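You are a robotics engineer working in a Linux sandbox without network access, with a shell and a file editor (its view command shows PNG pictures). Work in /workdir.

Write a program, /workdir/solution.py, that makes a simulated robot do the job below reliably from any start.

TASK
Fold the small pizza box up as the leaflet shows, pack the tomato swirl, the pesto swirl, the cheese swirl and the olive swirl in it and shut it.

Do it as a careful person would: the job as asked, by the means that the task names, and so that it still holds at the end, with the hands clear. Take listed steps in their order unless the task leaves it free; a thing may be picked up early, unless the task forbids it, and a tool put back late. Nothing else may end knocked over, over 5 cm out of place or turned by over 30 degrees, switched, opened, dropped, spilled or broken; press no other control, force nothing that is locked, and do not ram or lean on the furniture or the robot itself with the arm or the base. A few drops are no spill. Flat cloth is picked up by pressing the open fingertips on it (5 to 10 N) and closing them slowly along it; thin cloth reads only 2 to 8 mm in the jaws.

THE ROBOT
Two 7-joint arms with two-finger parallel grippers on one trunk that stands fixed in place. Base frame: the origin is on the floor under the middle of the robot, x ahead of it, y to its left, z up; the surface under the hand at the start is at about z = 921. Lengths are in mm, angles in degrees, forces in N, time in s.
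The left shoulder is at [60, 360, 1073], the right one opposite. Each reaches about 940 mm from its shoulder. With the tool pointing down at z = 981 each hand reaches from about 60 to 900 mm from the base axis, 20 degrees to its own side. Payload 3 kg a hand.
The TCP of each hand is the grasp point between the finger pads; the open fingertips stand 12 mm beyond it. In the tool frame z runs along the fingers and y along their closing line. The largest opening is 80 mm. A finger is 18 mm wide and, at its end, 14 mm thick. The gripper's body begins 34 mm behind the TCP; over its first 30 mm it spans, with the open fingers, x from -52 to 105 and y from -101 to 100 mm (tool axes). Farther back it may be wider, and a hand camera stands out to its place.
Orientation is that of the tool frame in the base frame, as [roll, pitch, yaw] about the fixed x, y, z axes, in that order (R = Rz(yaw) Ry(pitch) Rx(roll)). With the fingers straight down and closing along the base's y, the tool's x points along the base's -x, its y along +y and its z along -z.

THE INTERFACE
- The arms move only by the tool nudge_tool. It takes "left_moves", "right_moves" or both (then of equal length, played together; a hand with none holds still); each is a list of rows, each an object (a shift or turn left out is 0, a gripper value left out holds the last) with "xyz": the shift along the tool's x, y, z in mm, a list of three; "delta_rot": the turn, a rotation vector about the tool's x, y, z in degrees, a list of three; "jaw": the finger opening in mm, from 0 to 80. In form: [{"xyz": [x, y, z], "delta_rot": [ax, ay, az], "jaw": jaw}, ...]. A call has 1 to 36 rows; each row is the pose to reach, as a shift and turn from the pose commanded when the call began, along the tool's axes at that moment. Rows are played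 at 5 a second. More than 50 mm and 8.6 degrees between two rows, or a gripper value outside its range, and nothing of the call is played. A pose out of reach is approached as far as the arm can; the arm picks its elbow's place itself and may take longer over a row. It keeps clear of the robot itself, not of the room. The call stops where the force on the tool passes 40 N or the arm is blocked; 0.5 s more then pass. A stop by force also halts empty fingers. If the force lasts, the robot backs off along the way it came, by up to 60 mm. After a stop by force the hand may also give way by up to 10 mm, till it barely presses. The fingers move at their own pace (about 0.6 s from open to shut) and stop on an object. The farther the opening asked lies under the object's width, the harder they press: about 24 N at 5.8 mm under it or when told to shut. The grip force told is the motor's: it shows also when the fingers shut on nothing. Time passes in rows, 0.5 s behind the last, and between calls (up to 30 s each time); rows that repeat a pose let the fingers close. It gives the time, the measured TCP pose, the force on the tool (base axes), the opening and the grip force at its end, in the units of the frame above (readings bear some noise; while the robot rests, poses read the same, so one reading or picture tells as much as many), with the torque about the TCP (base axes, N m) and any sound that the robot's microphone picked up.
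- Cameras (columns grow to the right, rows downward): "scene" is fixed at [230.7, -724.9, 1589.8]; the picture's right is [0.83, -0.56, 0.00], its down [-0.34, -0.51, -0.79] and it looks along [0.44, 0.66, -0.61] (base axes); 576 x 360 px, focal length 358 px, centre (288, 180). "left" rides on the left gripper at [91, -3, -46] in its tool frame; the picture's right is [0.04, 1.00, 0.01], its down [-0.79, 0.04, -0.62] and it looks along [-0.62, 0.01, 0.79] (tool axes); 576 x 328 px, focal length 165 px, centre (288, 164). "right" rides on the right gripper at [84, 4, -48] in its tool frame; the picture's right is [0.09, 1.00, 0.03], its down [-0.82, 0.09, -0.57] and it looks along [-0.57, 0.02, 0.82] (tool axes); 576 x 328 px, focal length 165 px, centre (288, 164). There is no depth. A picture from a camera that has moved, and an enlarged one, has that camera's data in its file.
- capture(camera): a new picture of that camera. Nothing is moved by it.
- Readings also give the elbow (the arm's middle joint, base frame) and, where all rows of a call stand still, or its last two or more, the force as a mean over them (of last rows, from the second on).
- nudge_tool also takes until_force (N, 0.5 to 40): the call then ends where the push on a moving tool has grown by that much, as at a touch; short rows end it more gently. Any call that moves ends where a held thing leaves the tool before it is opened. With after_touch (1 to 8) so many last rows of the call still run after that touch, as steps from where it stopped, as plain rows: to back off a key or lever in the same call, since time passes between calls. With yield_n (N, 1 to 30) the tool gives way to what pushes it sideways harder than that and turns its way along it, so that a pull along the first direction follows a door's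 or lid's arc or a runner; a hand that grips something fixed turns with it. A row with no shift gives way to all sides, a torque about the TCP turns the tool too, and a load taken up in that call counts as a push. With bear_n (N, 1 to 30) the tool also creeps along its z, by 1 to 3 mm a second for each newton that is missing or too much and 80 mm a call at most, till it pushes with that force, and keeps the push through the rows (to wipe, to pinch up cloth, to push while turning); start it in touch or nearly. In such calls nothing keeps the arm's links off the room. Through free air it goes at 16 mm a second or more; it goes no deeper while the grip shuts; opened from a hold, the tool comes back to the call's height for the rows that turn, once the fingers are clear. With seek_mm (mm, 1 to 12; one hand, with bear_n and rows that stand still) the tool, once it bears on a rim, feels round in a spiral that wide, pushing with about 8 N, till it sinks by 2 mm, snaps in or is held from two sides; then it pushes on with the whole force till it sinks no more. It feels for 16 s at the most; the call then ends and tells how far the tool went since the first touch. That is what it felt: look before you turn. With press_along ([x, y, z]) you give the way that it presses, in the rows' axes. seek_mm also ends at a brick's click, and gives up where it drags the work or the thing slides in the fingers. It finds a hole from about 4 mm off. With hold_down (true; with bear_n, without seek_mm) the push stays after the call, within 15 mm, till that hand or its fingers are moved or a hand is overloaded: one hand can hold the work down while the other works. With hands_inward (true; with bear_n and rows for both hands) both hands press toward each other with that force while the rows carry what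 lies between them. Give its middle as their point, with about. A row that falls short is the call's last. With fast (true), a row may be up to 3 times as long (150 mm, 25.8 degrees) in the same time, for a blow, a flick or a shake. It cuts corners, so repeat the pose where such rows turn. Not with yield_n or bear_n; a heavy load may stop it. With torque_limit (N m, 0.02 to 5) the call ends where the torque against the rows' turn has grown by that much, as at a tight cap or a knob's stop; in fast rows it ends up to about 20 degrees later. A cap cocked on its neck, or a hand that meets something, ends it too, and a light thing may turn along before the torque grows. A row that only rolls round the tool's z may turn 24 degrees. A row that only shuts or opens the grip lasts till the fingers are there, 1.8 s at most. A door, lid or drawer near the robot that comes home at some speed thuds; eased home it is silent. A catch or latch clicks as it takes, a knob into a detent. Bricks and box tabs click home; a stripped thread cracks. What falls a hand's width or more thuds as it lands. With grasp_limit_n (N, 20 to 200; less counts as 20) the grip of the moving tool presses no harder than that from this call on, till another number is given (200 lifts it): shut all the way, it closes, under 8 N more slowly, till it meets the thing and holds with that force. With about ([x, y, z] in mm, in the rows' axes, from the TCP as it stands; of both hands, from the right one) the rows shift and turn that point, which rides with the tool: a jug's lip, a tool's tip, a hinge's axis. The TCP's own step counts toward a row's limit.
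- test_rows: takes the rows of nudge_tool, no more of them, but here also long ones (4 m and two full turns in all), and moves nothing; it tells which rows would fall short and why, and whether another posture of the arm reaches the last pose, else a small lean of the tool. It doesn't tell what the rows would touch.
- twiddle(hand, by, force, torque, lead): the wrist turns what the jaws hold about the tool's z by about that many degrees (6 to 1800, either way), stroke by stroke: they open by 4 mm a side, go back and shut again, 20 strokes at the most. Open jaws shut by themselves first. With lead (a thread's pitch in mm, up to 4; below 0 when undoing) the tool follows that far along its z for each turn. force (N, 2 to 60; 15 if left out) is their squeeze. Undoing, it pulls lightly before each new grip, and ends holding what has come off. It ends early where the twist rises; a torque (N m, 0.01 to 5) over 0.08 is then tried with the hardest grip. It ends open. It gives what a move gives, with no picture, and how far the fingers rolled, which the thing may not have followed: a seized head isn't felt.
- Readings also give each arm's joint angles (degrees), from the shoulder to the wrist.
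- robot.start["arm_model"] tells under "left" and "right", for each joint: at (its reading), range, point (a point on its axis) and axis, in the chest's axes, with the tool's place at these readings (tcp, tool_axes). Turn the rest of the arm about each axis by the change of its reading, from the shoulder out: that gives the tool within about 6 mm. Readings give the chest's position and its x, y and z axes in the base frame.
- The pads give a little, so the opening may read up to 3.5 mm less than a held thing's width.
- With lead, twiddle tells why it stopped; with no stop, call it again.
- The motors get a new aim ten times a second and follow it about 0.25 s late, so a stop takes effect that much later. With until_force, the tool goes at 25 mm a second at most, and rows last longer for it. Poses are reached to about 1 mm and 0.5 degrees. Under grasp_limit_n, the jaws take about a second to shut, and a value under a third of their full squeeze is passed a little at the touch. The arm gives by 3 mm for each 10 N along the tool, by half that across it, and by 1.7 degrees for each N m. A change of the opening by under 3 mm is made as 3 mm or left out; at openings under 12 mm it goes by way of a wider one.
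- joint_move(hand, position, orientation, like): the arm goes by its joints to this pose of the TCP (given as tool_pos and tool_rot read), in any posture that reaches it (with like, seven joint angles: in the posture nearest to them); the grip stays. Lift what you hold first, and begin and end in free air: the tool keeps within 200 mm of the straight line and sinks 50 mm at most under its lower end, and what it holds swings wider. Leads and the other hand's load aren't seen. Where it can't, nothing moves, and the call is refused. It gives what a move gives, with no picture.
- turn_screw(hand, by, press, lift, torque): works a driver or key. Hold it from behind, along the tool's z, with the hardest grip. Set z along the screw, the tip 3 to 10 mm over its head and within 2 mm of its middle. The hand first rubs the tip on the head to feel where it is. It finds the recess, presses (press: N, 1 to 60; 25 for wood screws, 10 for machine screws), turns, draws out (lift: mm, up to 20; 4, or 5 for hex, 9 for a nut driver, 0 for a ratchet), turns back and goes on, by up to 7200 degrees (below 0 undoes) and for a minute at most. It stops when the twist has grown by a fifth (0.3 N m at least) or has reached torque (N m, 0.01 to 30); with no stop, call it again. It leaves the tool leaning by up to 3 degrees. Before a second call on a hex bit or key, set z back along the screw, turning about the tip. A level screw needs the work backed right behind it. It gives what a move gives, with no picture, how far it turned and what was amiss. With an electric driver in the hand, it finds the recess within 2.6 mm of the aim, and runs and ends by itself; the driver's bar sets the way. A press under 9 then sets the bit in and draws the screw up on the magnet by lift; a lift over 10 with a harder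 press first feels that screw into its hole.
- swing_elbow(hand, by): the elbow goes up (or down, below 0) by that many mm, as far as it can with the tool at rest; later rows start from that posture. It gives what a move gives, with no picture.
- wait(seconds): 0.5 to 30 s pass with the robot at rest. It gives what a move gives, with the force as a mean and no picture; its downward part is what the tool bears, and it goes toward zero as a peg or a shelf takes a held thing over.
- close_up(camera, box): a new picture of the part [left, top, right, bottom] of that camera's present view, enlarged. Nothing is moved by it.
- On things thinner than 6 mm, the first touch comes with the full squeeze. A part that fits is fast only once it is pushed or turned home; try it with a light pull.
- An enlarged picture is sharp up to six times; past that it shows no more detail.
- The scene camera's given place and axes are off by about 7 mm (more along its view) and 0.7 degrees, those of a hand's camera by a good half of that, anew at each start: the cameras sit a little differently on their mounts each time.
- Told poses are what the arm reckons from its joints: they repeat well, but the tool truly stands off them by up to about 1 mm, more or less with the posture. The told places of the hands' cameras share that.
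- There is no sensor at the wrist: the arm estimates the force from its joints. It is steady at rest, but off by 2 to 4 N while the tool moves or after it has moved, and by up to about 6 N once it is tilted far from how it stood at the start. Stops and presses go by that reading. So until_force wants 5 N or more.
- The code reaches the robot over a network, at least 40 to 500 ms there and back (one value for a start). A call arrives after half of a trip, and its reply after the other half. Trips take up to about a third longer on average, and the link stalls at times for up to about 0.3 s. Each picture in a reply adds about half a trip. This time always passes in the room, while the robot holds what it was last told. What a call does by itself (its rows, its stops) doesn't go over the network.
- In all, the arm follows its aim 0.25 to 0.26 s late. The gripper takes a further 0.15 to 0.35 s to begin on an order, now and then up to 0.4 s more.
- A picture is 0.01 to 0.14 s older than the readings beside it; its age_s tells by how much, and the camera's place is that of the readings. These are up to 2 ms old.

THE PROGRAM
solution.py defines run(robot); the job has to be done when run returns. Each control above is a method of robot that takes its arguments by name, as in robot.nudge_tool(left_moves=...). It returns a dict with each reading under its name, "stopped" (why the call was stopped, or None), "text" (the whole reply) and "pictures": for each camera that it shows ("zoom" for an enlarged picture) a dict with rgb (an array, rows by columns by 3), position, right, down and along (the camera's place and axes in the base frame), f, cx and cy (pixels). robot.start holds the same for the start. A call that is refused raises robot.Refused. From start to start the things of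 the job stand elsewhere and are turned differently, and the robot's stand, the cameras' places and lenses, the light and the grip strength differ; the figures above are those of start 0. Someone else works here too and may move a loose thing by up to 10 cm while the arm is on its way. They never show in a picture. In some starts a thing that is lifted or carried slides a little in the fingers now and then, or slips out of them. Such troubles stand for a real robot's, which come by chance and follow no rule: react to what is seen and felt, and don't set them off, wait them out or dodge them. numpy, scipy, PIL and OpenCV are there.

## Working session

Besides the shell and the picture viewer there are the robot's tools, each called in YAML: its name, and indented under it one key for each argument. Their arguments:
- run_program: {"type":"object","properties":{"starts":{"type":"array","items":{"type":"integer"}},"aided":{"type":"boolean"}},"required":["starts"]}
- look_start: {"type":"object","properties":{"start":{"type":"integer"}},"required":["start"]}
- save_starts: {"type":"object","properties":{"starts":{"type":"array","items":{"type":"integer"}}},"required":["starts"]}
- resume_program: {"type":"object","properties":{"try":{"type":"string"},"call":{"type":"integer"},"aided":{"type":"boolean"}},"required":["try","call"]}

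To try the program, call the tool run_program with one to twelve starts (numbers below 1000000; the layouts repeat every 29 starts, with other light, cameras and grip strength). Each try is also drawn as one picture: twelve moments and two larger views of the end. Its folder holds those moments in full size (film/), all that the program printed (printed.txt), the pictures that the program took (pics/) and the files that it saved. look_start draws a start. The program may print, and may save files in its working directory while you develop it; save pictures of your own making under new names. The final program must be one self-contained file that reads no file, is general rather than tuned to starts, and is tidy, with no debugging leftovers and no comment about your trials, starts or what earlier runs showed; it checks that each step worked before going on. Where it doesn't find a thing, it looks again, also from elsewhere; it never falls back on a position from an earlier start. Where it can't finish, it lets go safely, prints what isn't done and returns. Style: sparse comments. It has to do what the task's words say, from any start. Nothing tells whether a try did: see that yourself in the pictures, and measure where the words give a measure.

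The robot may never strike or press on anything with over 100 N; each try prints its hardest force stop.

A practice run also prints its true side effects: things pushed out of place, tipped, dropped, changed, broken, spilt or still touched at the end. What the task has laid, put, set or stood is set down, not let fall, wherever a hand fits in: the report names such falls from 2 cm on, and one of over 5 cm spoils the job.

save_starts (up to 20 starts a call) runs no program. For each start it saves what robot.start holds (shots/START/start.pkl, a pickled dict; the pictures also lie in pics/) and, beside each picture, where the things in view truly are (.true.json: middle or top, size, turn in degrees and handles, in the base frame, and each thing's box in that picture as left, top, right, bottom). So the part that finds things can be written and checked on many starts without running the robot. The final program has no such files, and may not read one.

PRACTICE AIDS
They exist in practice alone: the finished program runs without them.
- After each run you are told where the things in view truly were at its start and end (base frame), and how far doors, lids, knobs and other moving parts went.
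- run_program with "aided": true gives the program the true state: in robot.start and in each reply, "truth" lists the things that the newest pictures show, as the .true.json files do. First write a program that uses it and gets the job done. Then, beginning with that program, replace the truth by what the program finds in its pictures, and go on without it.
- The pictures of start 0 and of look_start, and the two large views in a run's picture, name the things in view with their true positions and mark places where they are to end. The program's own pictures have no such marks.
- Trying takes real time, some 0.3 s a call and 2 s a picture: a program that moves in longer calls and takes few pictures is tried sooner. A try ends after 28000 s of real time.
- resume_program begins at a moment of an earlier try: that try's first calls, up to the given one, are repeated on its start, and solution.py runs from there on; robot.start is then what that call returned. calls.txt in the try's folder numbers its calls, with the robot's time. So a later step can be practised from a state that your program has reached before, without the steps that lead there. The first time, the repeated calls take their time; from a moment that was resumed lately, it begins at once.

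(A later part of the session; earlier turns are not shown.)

View /workdir/tmp/a.png

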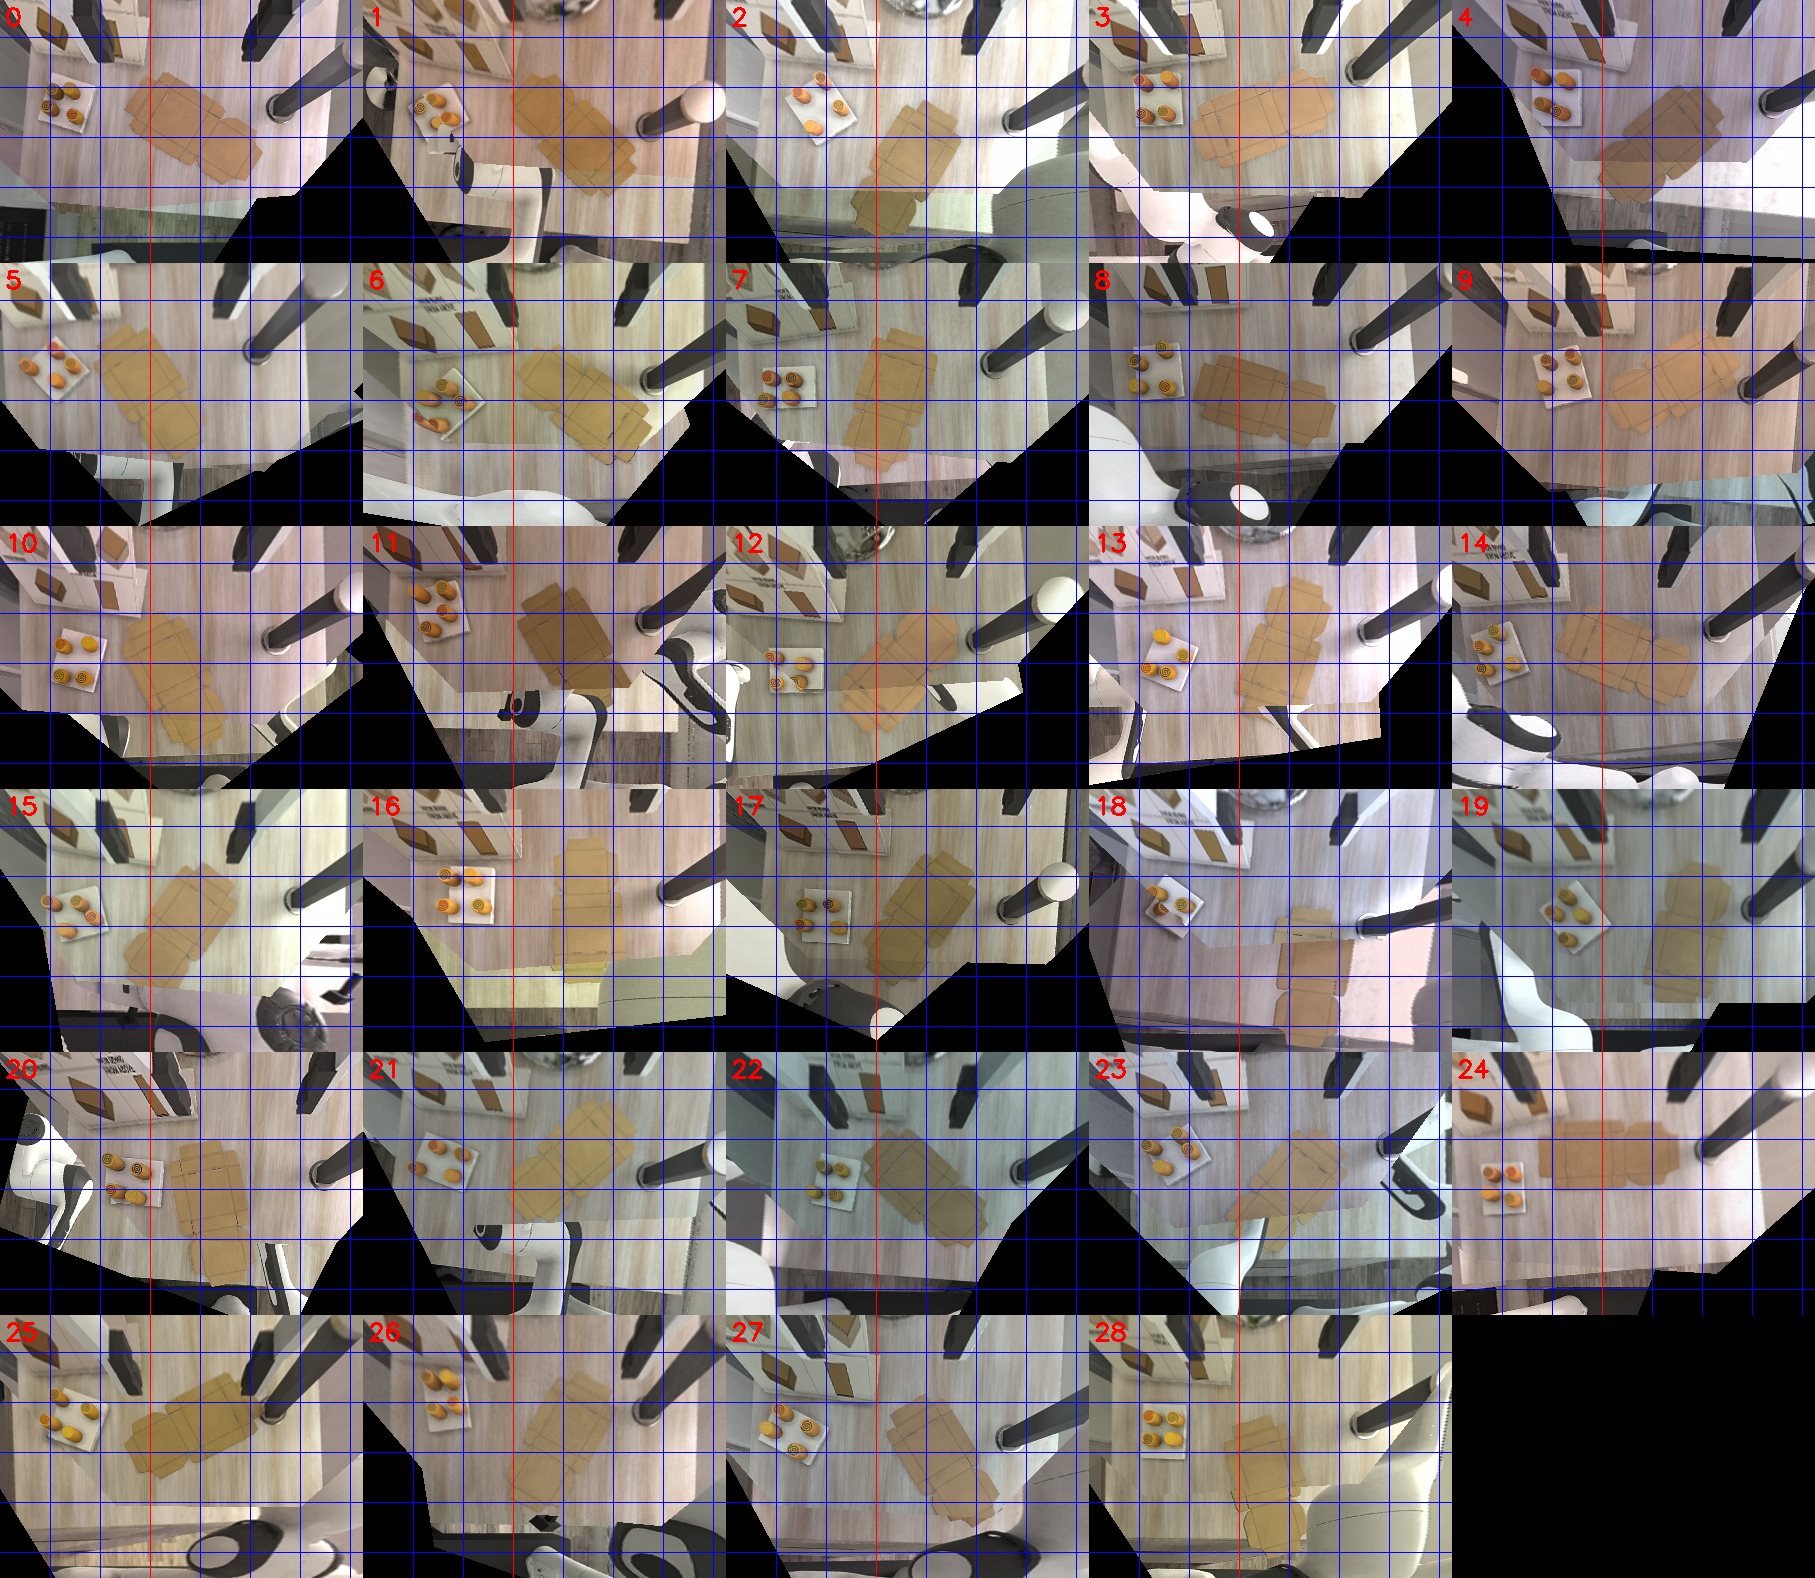

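```bash
cd /workdir && ls -la . src tmp runs | head -120 && cat mk.sh
```

```text
.:
total 64
drwxr-xr-x  9 agent agent  4096 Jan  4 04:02 .
drwxr-xr-x 22 root  root   4096 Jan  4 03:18 ..
drwxr-xr-x  2 agent agent  4096 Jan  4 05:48 __pycache__
-rwxr-xr-x  1 agent agent    83 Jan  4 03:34 mk.sh
drwxr-xr-x  2 agent agent  4096 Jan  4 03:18 pics
drwxr-xr-x 25 agent agent  4096 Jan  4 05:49 runs
drwxr-xr-x 31 agent agent  4096 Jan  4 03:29 shots
-rw-r--r--  1 agent agent 17337 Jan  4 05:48 solution.py
drwxr-xr-x  2 agent agent  4096 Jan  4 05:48 src
drwxr-xr-x  3 agent agent  4096 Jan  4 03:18 start0
drwxr-xr-x  2 agent agent  4096 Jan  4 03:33 tmp

runs:
total 100
drwxr-xr-x 25 agent agent 4096 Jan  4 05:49 .
drwxr-xr-x  9 agent agent 4096 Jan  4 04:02 ..
drwxr-xr-x  4 agent agent 4096 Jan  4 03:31 003_start7
drwxr-xr-x  4 agent agent 4096 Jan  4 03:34 004_start6
drwxr-xr-x  4 agent agent 4096 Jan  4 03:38 005_start7
drwxr-xr-x  4 agent agent 4096 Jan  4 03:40 006_start7
drwxr-xr-x  4 agent agent 4096 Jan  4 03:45 007_start7
drwxr-xr-x  4 agent agent 4096 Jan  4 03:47 008_start7
drwxr-xr-x  4 agent agent 4096 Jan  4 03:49 009_start7
drwxr-xr-x  4 agent agent 4096 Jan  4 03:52 010_start7
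drwxr-xr-x  4 agent agent 4096 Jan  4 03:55 011_start7
drwxr-xr-x  4 agent agent 4096 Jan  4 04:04 012_start26
drwxr-xr-x  4 agent agent 4096 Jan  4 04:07 013_start26
drwxr-xr-x  4 agent agent 4096 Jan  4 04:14 014_start26
drwxr-xr-x  4 agent agent 4096 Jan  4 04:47 015_start26
drwxr-xr-x  4 agent agent 4096 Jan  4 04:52 016_start26
drwxr-xr-x  4 agent agent 4096 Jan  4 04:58 017_start26
drwxr-xr-x  4 agent agent 4096 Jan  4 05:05 018_start26
drwxr-xr-x  4 agent agent 4096 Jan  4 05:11 019_start26
drwxr-xr-x  4 agent agent 4096 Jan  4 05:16 020_start26
drwxr-xr-x  4 agent agent 4096 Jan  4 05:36 021_start26
drwxr-xr-x  4 agent agent 4096 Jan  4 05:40 022_start26
drwxr-xr-x  4 agent agent 4096 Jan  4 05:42 023_start26
drwxr-xr-x  4 agent agent 4096 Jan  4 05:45 024_start26
drwxr-xr-x  4 agent agent 4096 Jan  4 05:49 025_start26

src:
total 88
drwxr-xr-x 2 agent agent 4096 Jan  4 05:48 .
drwxr-xr-x 9 agent agent 4096 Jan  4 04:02 ..
-rw-r--r-- 1 agent agent  479 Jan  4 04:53 aid.py
-rw-r--r-- 1 agent agent 1471 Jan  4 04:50 clash.py
-rw-r--r-- 1 agent agent 6149 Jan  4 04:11 core.py
-rw-r--r-- 1 agent agent 2093 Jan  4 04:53 dev.py
-rw-r--r-- 1 agent agent  771 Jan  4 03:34 e1.py
-rw-r--r-- 1 agent agent 1740 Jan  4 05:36 e10.py
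-rw-r--r-- 1 agent agent 1483 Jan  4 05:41 e11.py
-rw-r--r-- 1 agent agent 1796 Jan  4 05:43 e12.py
-rw-r--r-- 1 agent agent  728 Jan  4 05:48 e13.py
-rw-r--r-- 1 agent agent 1873 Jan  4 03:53 e2.py
-rw-r--r-- 1 agent agent 2485 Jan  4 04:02 e3.py
-rw-r--r-- 1 agent agent 1469 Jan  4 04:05 e4.py
-rw-r--r-- 1 agent agent  410 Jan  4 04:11 e5.py
-rw-r--r-- 1 agent agent 1680 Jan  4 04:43 e6.py
-rw-r--r-- 1 agent agent 1377 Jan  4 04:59 e7.py
-rw-r--r-- 1 agent agent  473 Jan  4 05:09 e8.py
-rw-r--r-- 1 agent agent 2229 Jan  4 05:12 e9.py
-rw-r--r-- 1 agent agent 6417 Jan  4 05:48 fold.py

tmp:
total 16208
drwxr-xr-x 2 agent agent    4096 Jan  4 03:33 .
drwxr-xr-x 9 agent agent    4096 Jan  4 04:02 ..
-rw-r--r-- 1 agent agent 4275982 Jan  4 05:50 a.png
-rw-r--r-- 1 agent agent 1889895 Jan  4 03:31 b.png
-rw-r--r-- 1 agent agent     908 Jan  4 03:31 geo.py
-rw-r--r-- 1 agent agent    1309 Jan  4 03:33 maps.py
-rw-r--r-- 1 agent agent     729 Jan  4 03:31 mont.py
-rw-r--r-- 1 agent agent    1269 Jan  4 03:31 rect.py
-rw-r--r-- 1 agent agent 4335839 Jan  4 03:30 scenes0.png
-rw-r--r-- 1 agent agent 4290274 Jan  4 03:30 scenes12.png
-rw-r--r-- 1 agent agent 1767700 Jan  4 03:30 scenes24.png
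-rw-r--r-- 1 agent agent     898 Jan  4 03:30 sum.py
#!/bin/bash
cd /workdir; cat "$@" > solution.py; python3 -m py_compile solution.py
```

```bash
cd /workdir && cat src/core.py src/fold.py src/dev.py src/aid.py src/clash.py src/e13.py
```

```text
import numpy as np
import cv2
from scipy.spatial.transform import Rotation as Rot

SIDES = ('left', 'right')
SIGN = {'left': 1, 'right': -1}
OTHER = {'left': 'right', 'right': 'left'}
X, Y, Z = np.eye(3)


class Failed(Exception):
    pass


def vec(*a):
    return np.array(a, float)


def unit(v):
    return np.asarray(v, float) / np.linalg.norm(v)


def norm(v):
    return float(np.linalg.norm(v))


def wrap(deg):
    return (deg + 180) % 360 - 180


def cos(deg):
    return np.cos(np.radians(deg))


def sin(deg):
    return np.sin(np.radians(deg))


def heading(v):
    return float(np.degrees(np.arctan2(v[1], v[0])))


def turn(axis, deg):
    return Rot.from_rotvec(unit(axis) * np.radians(deg)).as_matrix()


def rotvec(R):
    return np.degrees(Rot.from_matrix(R).as_rotvec())


def down(yaw, toward=X, lean=0):
    """Fingers down, the camera toward the robot at yaw 0; the wrist leans toward a direction."""
    return turn(np.cross(Z, toward), lean) @ turn(Z, yaw) @ np.diag([-1., 1., -1.])


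class Frame:
    """A place on the table. The box's frame has x toward its front wall."""

    def __init__(self, origin, yaw):
        self.o, self.yaw, self.R = np.array(origin, float), float(yaw), turn(Z, yaw)

    def world(self, p):
        return self.o + np.asarray(p, float) @ self.R.T

    def local(self, p):
        return (np.asarray(p, float) - self.o) @ self.R

    def pose(self, p, R, jaw=None, spot=(0, 0, 12)):
        """The tool pose that puts a spot of the hand at p."""
        Q = self.R @ R
        return self.world(p) - Q @ vec(*spot), Q, jaw


class Rig:
    def __init__(self, robot):
        self.robot = robot
        self.last = robot.start
        self.cmd = {s: self.pose(s) for s in SIDES}
        self.shoulder = {s: vec(*robot.start['chest position']) + robot.start['arm_model'][s]['point'][0]
                         for s in SIDES} if 'arm_model' in robot.start else {s: vec(60, 360 * SIGN[s], 1073) for s in SIDES}

    def pose(self, s):
        return (vec(*self.last[s + '_tool_pos']),
                Rot.from_euler('xyz', self.last[s + '_tool_rot'], degrees=True).as_matrix())

    def spot(self, s, spot=(0, 0, 12)):
        p, R = self.pose(s)
        return p + R @ vec(*spot)

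    def force(self, s):
        return vec(*self.last[s + '_force'])

    def dense(self, s, way, mm, deg):
        p, R = self.cmd[s]
        out = []
        for q, Q, *jaw in way:
            rv = rotvec(R.T @ Q)
            n = int(np.ceil(max(1, norm(q - p) / mm - 1e-6, norm(rv) / deg - 1e-6)))
            for i in range(1, n + 1):
                out.append((p + (q - p) * i / n, R @ Rot.from_rotvec(rv * i / n, degrees=True).as_matrix(),
                            jaw[0] if jaw else None))
            p, R = q, Q
        return out

    def go(self, ways, mm=45, deg=8, **options):
        """Plays waypoints (position, rotation, jaw) for one or both hands. False if a force ended it."""
        ways = {s: self.dense(s, w, mm, deg) for s, w in ways.items()}
        n = max(len(w) for w in ways.values())
        for w in ways.values():
            w += [w[-1]] * (n - len(w))
        i = 0
        while i < n:
            m = min(36, n - i)
            for s, w in ways.items():
                m = next((k for k in range(m) if norm(rotvec(self.cmd[s][1].T @ w[i + k][1])) > 160), m)
            moves = {}
            for s, w in ways.items():
                p, R = self.cmd[s]
                moves[s + '_moves'] = [
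                    dict(xyz=(R.T @ (q - p)).tolist(), delta_rot=rotvec(R.T @ Q).tolist(),
                         **({} if jaw is None else {'jaw': float(jaw)})) for q, Q, jaw in w[i:i + m]]
            self.last = self.robot.nudge_tool(**moves, **options)
            i += m
            if self.last['stopped']:
                self.cmd = {s: self.pose(s) for s in SIDES}
                return False
            for s, w in ways.items():
                self.cmd[s] = w[i - 1][:2]
                if 'bear_n' in options:
                    self.cmd[s] = self.pose(s)
                elif norm(self.pose(s)[0] - self.cmd[s][0]) > 16:
                    self.cmd[s] = self.pose(s)
                    raise Failed('the %s hand fell short of its pose' % s + self.last['text'])
        return True

    def settle(self, *sides):
        """In free air the commanded pose is the measured one."""
        for s in sides:
            p, R = self.pose(s)
            if norm(p - self.cmd[s][0]) > 1.6:
                self.cmd[s] = (p, R)

    def wound(self, s, p, R):
        """Yaw (in the wrist's range) and lean of a pose."""
        axis = np.cross(Z, -R[:, 2])
        lean = np.zeros(3) if norm(axis) < 1e-9 else unit(axis) * np.degrees(np.arccos(np.clip(-R[2, 2], -1, 1)))
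        yaw = heading((Rot.from_rotvec(-lean, degrees=True).as_matrix() @ R)[:, 1]) - 90
        middle = heading(p - self.shoulder[s]) - 45 * SIGN[s]
        return middle + wrap(yaw - middle), lean

    def sweep(self, s, a, b, n):
        (ya, la), (yb, lb) = self.wound(s, *a[:2]), self.wound(s, *b[:2])
        return [(a[0] + (b[0] - a[0]) * t,
                 Rot.from_rotvec(la + (lb - la) * t, degrees=True).as_matrix() @ down(ya + (yb - ya) * t),
                 b[2] if len(b) > 2 else None) for t in np.arange(1, n + 1) / n]

    def steps(self, s, a, b):
        (ya, la), (yb, lb) = self.wound(s, *a[:2]), self.wound(s, *b[:2])
        return int(np.ceil(max(1, norm(b[0] - a[0]) / 45, np.hypot(yb - ya, norm(lb - la)) / 7.5)))

    def fly(self, *legs):
        """Free-air legs, each {side: pose}; the hands keep in step."""
        sides = [s for s in SIDES if any(s in leg for leg in legs)]
        at = {s: self.cmd[s] for s in sides}
        ways = {s: [] for s in sides}
        for leg in legs:
            to = {s: leg.get(s, at[s]) for s in sides}
            n = max(self.steps(s, at[s], to[s]) for s in sides)
            for s in sides:
                ways[s] += self.sweep(s, at[s], to[s], n)
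            at = to
        if not self.go(ways, mm=50, deg=8.5):
            raise Failed('a hand met something on its way' + self.last['text'])
        self.settle(*sides)


CARD = 3.2
HIGH = 100
TOE = (-9, 0, 12)


class Folder:
    def __init__(self, robot):
        self.robot = robot
        self.rig = Rig(robot)
        self.angle = {}

    def lifted(self, s, z=HIGH):
        p, R = self.rig.cmd[s]
        return p + Z * max(0, self.box.o[2] + z + 12 - p[2]), R

    def travel(self, goals, height=HIGH):
        """Up, apart, round, together and down."""
        g, b = self.rig, self.box
        up = {s: self.lifted(s, height) for s in SIDES}
        over = {s: (vec(p[0], p[1], max(p[2], b.o[2] + height + 12)), R, jaw) for s, (p, R, jaw) in goals.items()}
        across = b.R @ Y if abs(b.yaw) < 30 else Y
        middle = np.mean([over.get(s, up[s])[0] @ across for s in SIDES])

        def apart(poses):
            return {s: (p + across * SIGN[s] * max(0, 150 - SIGN[s] * (p @ across - middle)), *rest)
                    for s, (p, *rest) in poses.items()}

        g.fly(up, apart(up), apart(over), over, goals)

    def work(self, s, way, **options):
        if not self.rig.go({s: way}, **options):
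            raise Failed('a force stop: ' + self.rig.last['stopped'])

    def pressed(self, s, depth, brace=0):
        """The pose that presses the fingertips on the card; the arm's give makes about 2 N a millimetre."""
        p, R = self.rig.cmd[s]
        low = p[2] + 12 * R[2, 2] - np.abs(R[2, :2]) @ (9, 13.5)
        return p + Z * (self.box.o[2] + CARD - depth - low) + brace, R

    def hold(self, s, depth=9, brace=0):
        self.work(s, [self.pressed(s, depth), self.pressed(s, depth, brace)], mm=2)

    def touch(self, s, depth):
        g = self.rig
        p, R = g.cmd[s]
        return not g.go({s: [(p - Z * depth, R)]}, mm=2, until_force=6)

    def let_go(self, *sides, z=HIGH, jaw=None):
        g = self.rig
        for s in sides:
            g.cmd[s] = g.pose(s)
        if jaw:
            g.go({s: [(*g.cmd[s], jaw)] * 3 for s in sides})
        g.fly({s: self.lifted(s, z) for s in sides})

    def slide(self, path):
        """Presses on two ears and slides the flat blank through a list of places."""
        g, b = self.rig, self.box
        ears = [vec(116 * i, 112 * j, 9) for i in (1, -1) for j in (1, -1)]

        def ease(pair):
            return min(unit(f.R @ (pair[0] - pair[1]))[1] for f in [b] + path)

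        at = dict(zip(SIDES, max(((p, q) for p in ears for q in ears if p is not q), key=ease)))
        R = {s: down(0, Y * SIGN[s], 8) for s in SIDES}
        self.travel({s: (b.world(at[s]) - 12 * R[s][:, 2], R[s], 0) for s in SIDES})
        g.go({s: [self.pressed(s, 4)] for s in SIDES}, mm=2)
        self.note('pressed')
        g.go({s: [(g.cmd[s][0] + f.world(at[s]) - b.world(at[s]), R[s]) for f in path] for s in SIDES}, mm=20)
        self.note('slid')
        self.let_go(*SIDES)

    def pry(self, s, holder, hinge, out, length, yaw, top=48, jaw=70, lean=3.2):
        """Lifts a flat flap off the table with a finger pad pressed on its edge."""
        g, b = self.rig, self.box
        x, y = (out @ down(yaw))[:2]
        toe = (-9 * np.sign(np.round(x, 3)), np.sign(y) * jaw / 2, 12)
        away = down(yaw)[:, 1] * np.sign(y)

        def at(r, z):
            return b.pose(hinge + out * r + Z * z, down(yaw, away, np.interp(z, [10, 35], [lean, 12])), jaw, toe)

        def where():
            p = b.local(g.spot(s, toe)) - hinge
            return vec(p @ out, p[2])

        self.travel({s: at(length + 9, 9), OTHER[s]: holder})
        self.hold(OTHER[s], 10, b.R @ out * 2)
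        for bite in (9, 9, 10, 11):
            r = length - bite
            self.work(s, [at(length + 9, 9), at(length + 7, 4)])
            self.work(s, [at(length + 5, -.5), at(r, -.5), at(r, -.5)], mm=2.5)
            floor = where()[1]
            self.note('bite', where())
            self.work(s, [at(r * cos(a), floor + r * sin(a)) for a in [*range(3, top, 3), *[top] * 6]])
            reach = norm(where() - (0, floor))
            self.note('top', where(), round(reach - r, 1), look=True)
            self.work(s, [at(r * cos(a), floor + r * sin(a)) for a, r in ((top - 10, r), (top - 20, r + 4), (20, length + 12))], mm=8)
            if reach > r + 2:
                return
        raise Failed('a flap would not come off the table')

    def fold_over(self, s, hinge, out, radius, yaw, start, end, dwell=5):
        """Pushes a raised flap over with the shut fingers and waits for the crease to set."""
        def at(a, r=radius):
            p = hinge + turn(np.cross(out, Z), a) @ (out * r - Z * CARD / 2) + Z * CARD / 2
            return self.box.pose(p, down(yaw, out, np.interp(a, [0, 90], [4, 20])), 0, TOE)

        yield at(start, radius + 22)
        self.work(s, [at(a) for a in np.linspace(start, end, int((end - start) / 7) + 1)], mm=10)
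        self.robot.wait(seconds=dwell)
        self.note('over', look=True)
        self.work(s, [at(a) for a in np.linspace(end, 60, 7)] + [at(55, radius + 25)])

    def raise_side(self, s, over):
        k, b = SIGN[s], self.box
        steps = self.fold_over(s, vec(0, 86.5 * k, 0), Y * k, 42, -90 * k, 4, over)
        self.travel({s: next(steps), OTHER[s]: b.pose((0, -40 * k, 8), down(90 * k, -Y * k, 8), 0)})
        self.hold(OTHER[s])
        next(steps, None)
        self.let_go(*SIDES)

    def pinch_wall(self, k, u, yaw, lean=15):
        return self.box.pose((u, 86.5 * k, 37), down(yaw, X * np.sign(u), lean), 44)

    def grip_wall(self, s):
        p, R = self.rig.cmd[s]
        self.work(s, [(p, R, 0)] * 6 + [(p - Z * d, R) for d in (2, 4, 6)])

    def fold_ear(self, k, end, over):
        """One hand holds a side wall while the other sweeps its ear in."""
        b = self.box
        w, s = SIDES[::end]
        yaw = 90 + 90 * end

        def at(a, r=42, z=34):
            along, normal = vec(end * cos(a), -k * sin(a), 0), vec(end * sin(a), k * cos(a), 0)
            clear = np.abs(normal) @ (9, 13.5, 0) + CARD / 2
            return b.pose(vec(88.3 * end, 86.5 * k, z) + along * r + normal * clear, down(yaw), 0)

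        self.travel({s: self.pinch_wall(k, -55 * end, 180 - yaw), w: at(-25)})
        self.grip_wall(s)
        self.note('gripped')
        self.work(w, [at(a) for a in np.linspace(-25, over, 24)], mm=10)
        self.robot.wait(seconds=5)
        self.note('over', look=True)
        self.work(w, [at(a) for a in np.linspace(over, 65, 7)])
        self.let_go(w)
        self.let_go(s, jaw=40)

np.set_printoptions(precision=1, suppress=True, linewidth=200)
PIV = {'back wall': (0, 91.6), 'front wall': (0, -91.6), 'inner wall': (0, -149.6), 'left back ear': (-112.7, 88.3), 'right back ear': (112.7, 88.3),
       'left front ear': (-112.7, -88.3), 'right front ear': (112.7, -88.3), 'left lid wing': (-82.8, 229.3), 'right lid wing': (81.6, 229.3),
       'left side': (-86.5, 0), 'right side': (86.5, 0), 'lid': (0, 142.7), 'lid flap': (0, 315.8), 'wall top': (0, -142.5)}
def things(r):
    t = r.get('truth') or []
    if isinstance(t, dict): t = t.get('things', t)
    return {x['name'].replace('small pizza box ', ''): x for x in t}
def true_frame(r, flat=True):
    T = things(r); b = T['small pizza box']
    A = [(0, 0)]; B = [b['centre'][:2]]
    for n, p in PIV.items():
        if n in T and (flat or n in ('back wall', 'front wall', 'left side', 'right side')): A.append(p); B.append(T[n]['pivot'][:2])
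    A = np.array(A, float); B = np.array(B, float)
    a = A - A.mean(0); c = B - B.mean(0)
    yaw = np.degrees(np.arctan2((a[:, 0] * c[:, 1] - a[:, 1] * c[:, 0]).sum(), (a * c).sum())) if len(A) > 2 else b['yaw']
    R = turn(Z, yaw)
    return np.append(B.mean(0) - R[:2, :2] @ A.mean(0), b['foot_top_z'][0]), R
def show(g, tag='', cam='scene', box=None):
    r = g.robot.close_up(camera=cam, box=box) if box else g.robot.capture(camera=cam)
    T = things(r); b = T.get('small pizza box', {})
    print('##', tag, g.last.get('time_s'), b.get('centre'), b.get('yaw'), b.get('tilt') or '', *['%s %.0f' % (''.join(w[0] for w in n.split()) + n[-1], t['now']) for n, t in sorted(T.items()) if 'now' in t and n in PIV and abs(t['now']) > 1.5])
    return r
def pix(c, P):
    q = P - c['position']; z = q @ c['along']
    return np.array([c['cx'] + c['f'] * (q @ c['right']) / z, c['cy'] + c['f'] * (q @ c['down']) / z])
def zoom(g, P, tag='', w=200):
    c = g.scene; u = pix(c, P); h = w * 0.625
    u = np.clip(u, [w / 2, h / 2], [576 - w / 2, 360 - h / 2])
    return show(g, tag, 'scene', [int(u[0] - w / 2), int(u[1] - h / 2), int(u[0] + w / 2), int(u[1] + h / 2)])


def _locate(self, tag=''):
    r = show(self.rig, tag)
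    o, B = true_frame(r, self.flat)
    self.box = Frame(o, wrap(rotvec(B)[2] - 90))
    self.box.o[2] += 0.4
def _note(self, tag, *a, look=False):
    g = self.rig
    print(' ', tag, (g.last['stopped'] or '')[:40], *[np.array(x) for x in a], *[f"| {s[0]} {self.box.local(g.spot(s))} F {g.force(s) @ self.box.R}" for s in SIDES])
    if look: show(g, tag)
Folder.locate = _locate; Folder.note = _note; Folder.flat = True

BOXES = [((-9, -14, -6), (9, 14, 12)), ((-11, -26, -34), (11, 26, -6)), ((-23, -100, -60), (23, 100, -34)), ((-31, -102, -104), (31, 102, -60)),
         ((-57, -25, -92), (-22, 25, -48)), ((22, -12, -95), (92, 12, -60)), ((85, -24, -85), (108, 24, -44)), ((-47, -47, -200), (47, 47, -104))]
def _pts():
    out = []
    for lo, hi in BOXES:
        ax = [np.linspace(a, b, int((b - a) / 12) + 2) for a, b in zip(lo, hi)]
        G = np.stack(np.meshgrid(*ax), -1).reshape(-1, 3)
        out.append(G[((G == lo) | (G == hi)).sum(1) >= 2])
    return np.vstack(out)
HPTS = _pts()
def hand_gap(a, b):
    best = 1e9
    for (p, R), (q, Q) in ((a[:2], b[:2]), (b[:2], a[:2])):
        P = (HPTS @ R.T + p - q) @ Q
        for lo, hi in BOXES:
            d = np.maximum(np.array(lo) - P, P - np.array(hi))
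            best = min(best, (np.linalg.norm(np.maximum(d, 0), axis=1) + np.minimum(d.max(1), 0)).min())
    return best
_go = Rig.go
def _checked(self, ways, mm=45, deg=8, **o):
    W = {s: self.dense(s, ways[s], mm, deg) if s in ways else [self.cmd[s]] for s in SIDES}
    n = max(len(w) for w in W.values()); gaps = []
    for i in range(0, n):
        a, b = (W[s][min(i, len(W[s]) - 1)] for s in SIDES)
        gaps.append(hand_gap(a, b) if norm(a[0] - b[0]) < 330 else 99)
    if min(gaps) < 14: print('   !! hand gap %.0f at row %d/%d t %s' % (min(gaps), np.argmin(gaps), n, self.last.get('time_s')))
    return _go(self, ways, mm, deg, **o)
Rig.go = _checked

def between(a,b,n=None):
    d=wrap(b.yaw-a.yaw); n=n or int(max(abs(d)/5,norm(b.o-a.o)/20))+1
    return [Frame(a.o+(b.o-a.o)*t,a.yaw+d*t) for t in np.arange(1,n+1)/n]
def run(robot):
    f=Folder(robot); g=f.rig; g.scene=robot.start['pictures']['scene']
    f.locate()
    f.slide(between(f.box,Frame((530,-130,f.box.o[2]),15))); f.locate('slid')
    f.flat=False
    for s in SIDES:
        k=SIGN[s]; b=f.box
        f.pry(s,b.pose((0,-40*k,9),down(90*k,-Y*k,14),0),vec(0,86.5*k,0),Y*k,51,-22*k)
        f.let_go(*SIDES); f.locate('pried')
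    for s in SIDES:
        f.raise_side(s,142); f.locate('side')
    for k in (1,-1):
        for end in (1,-1):
            f.fold_ear(k,end,140 if end>0 else 150); f.locate('ear')
```

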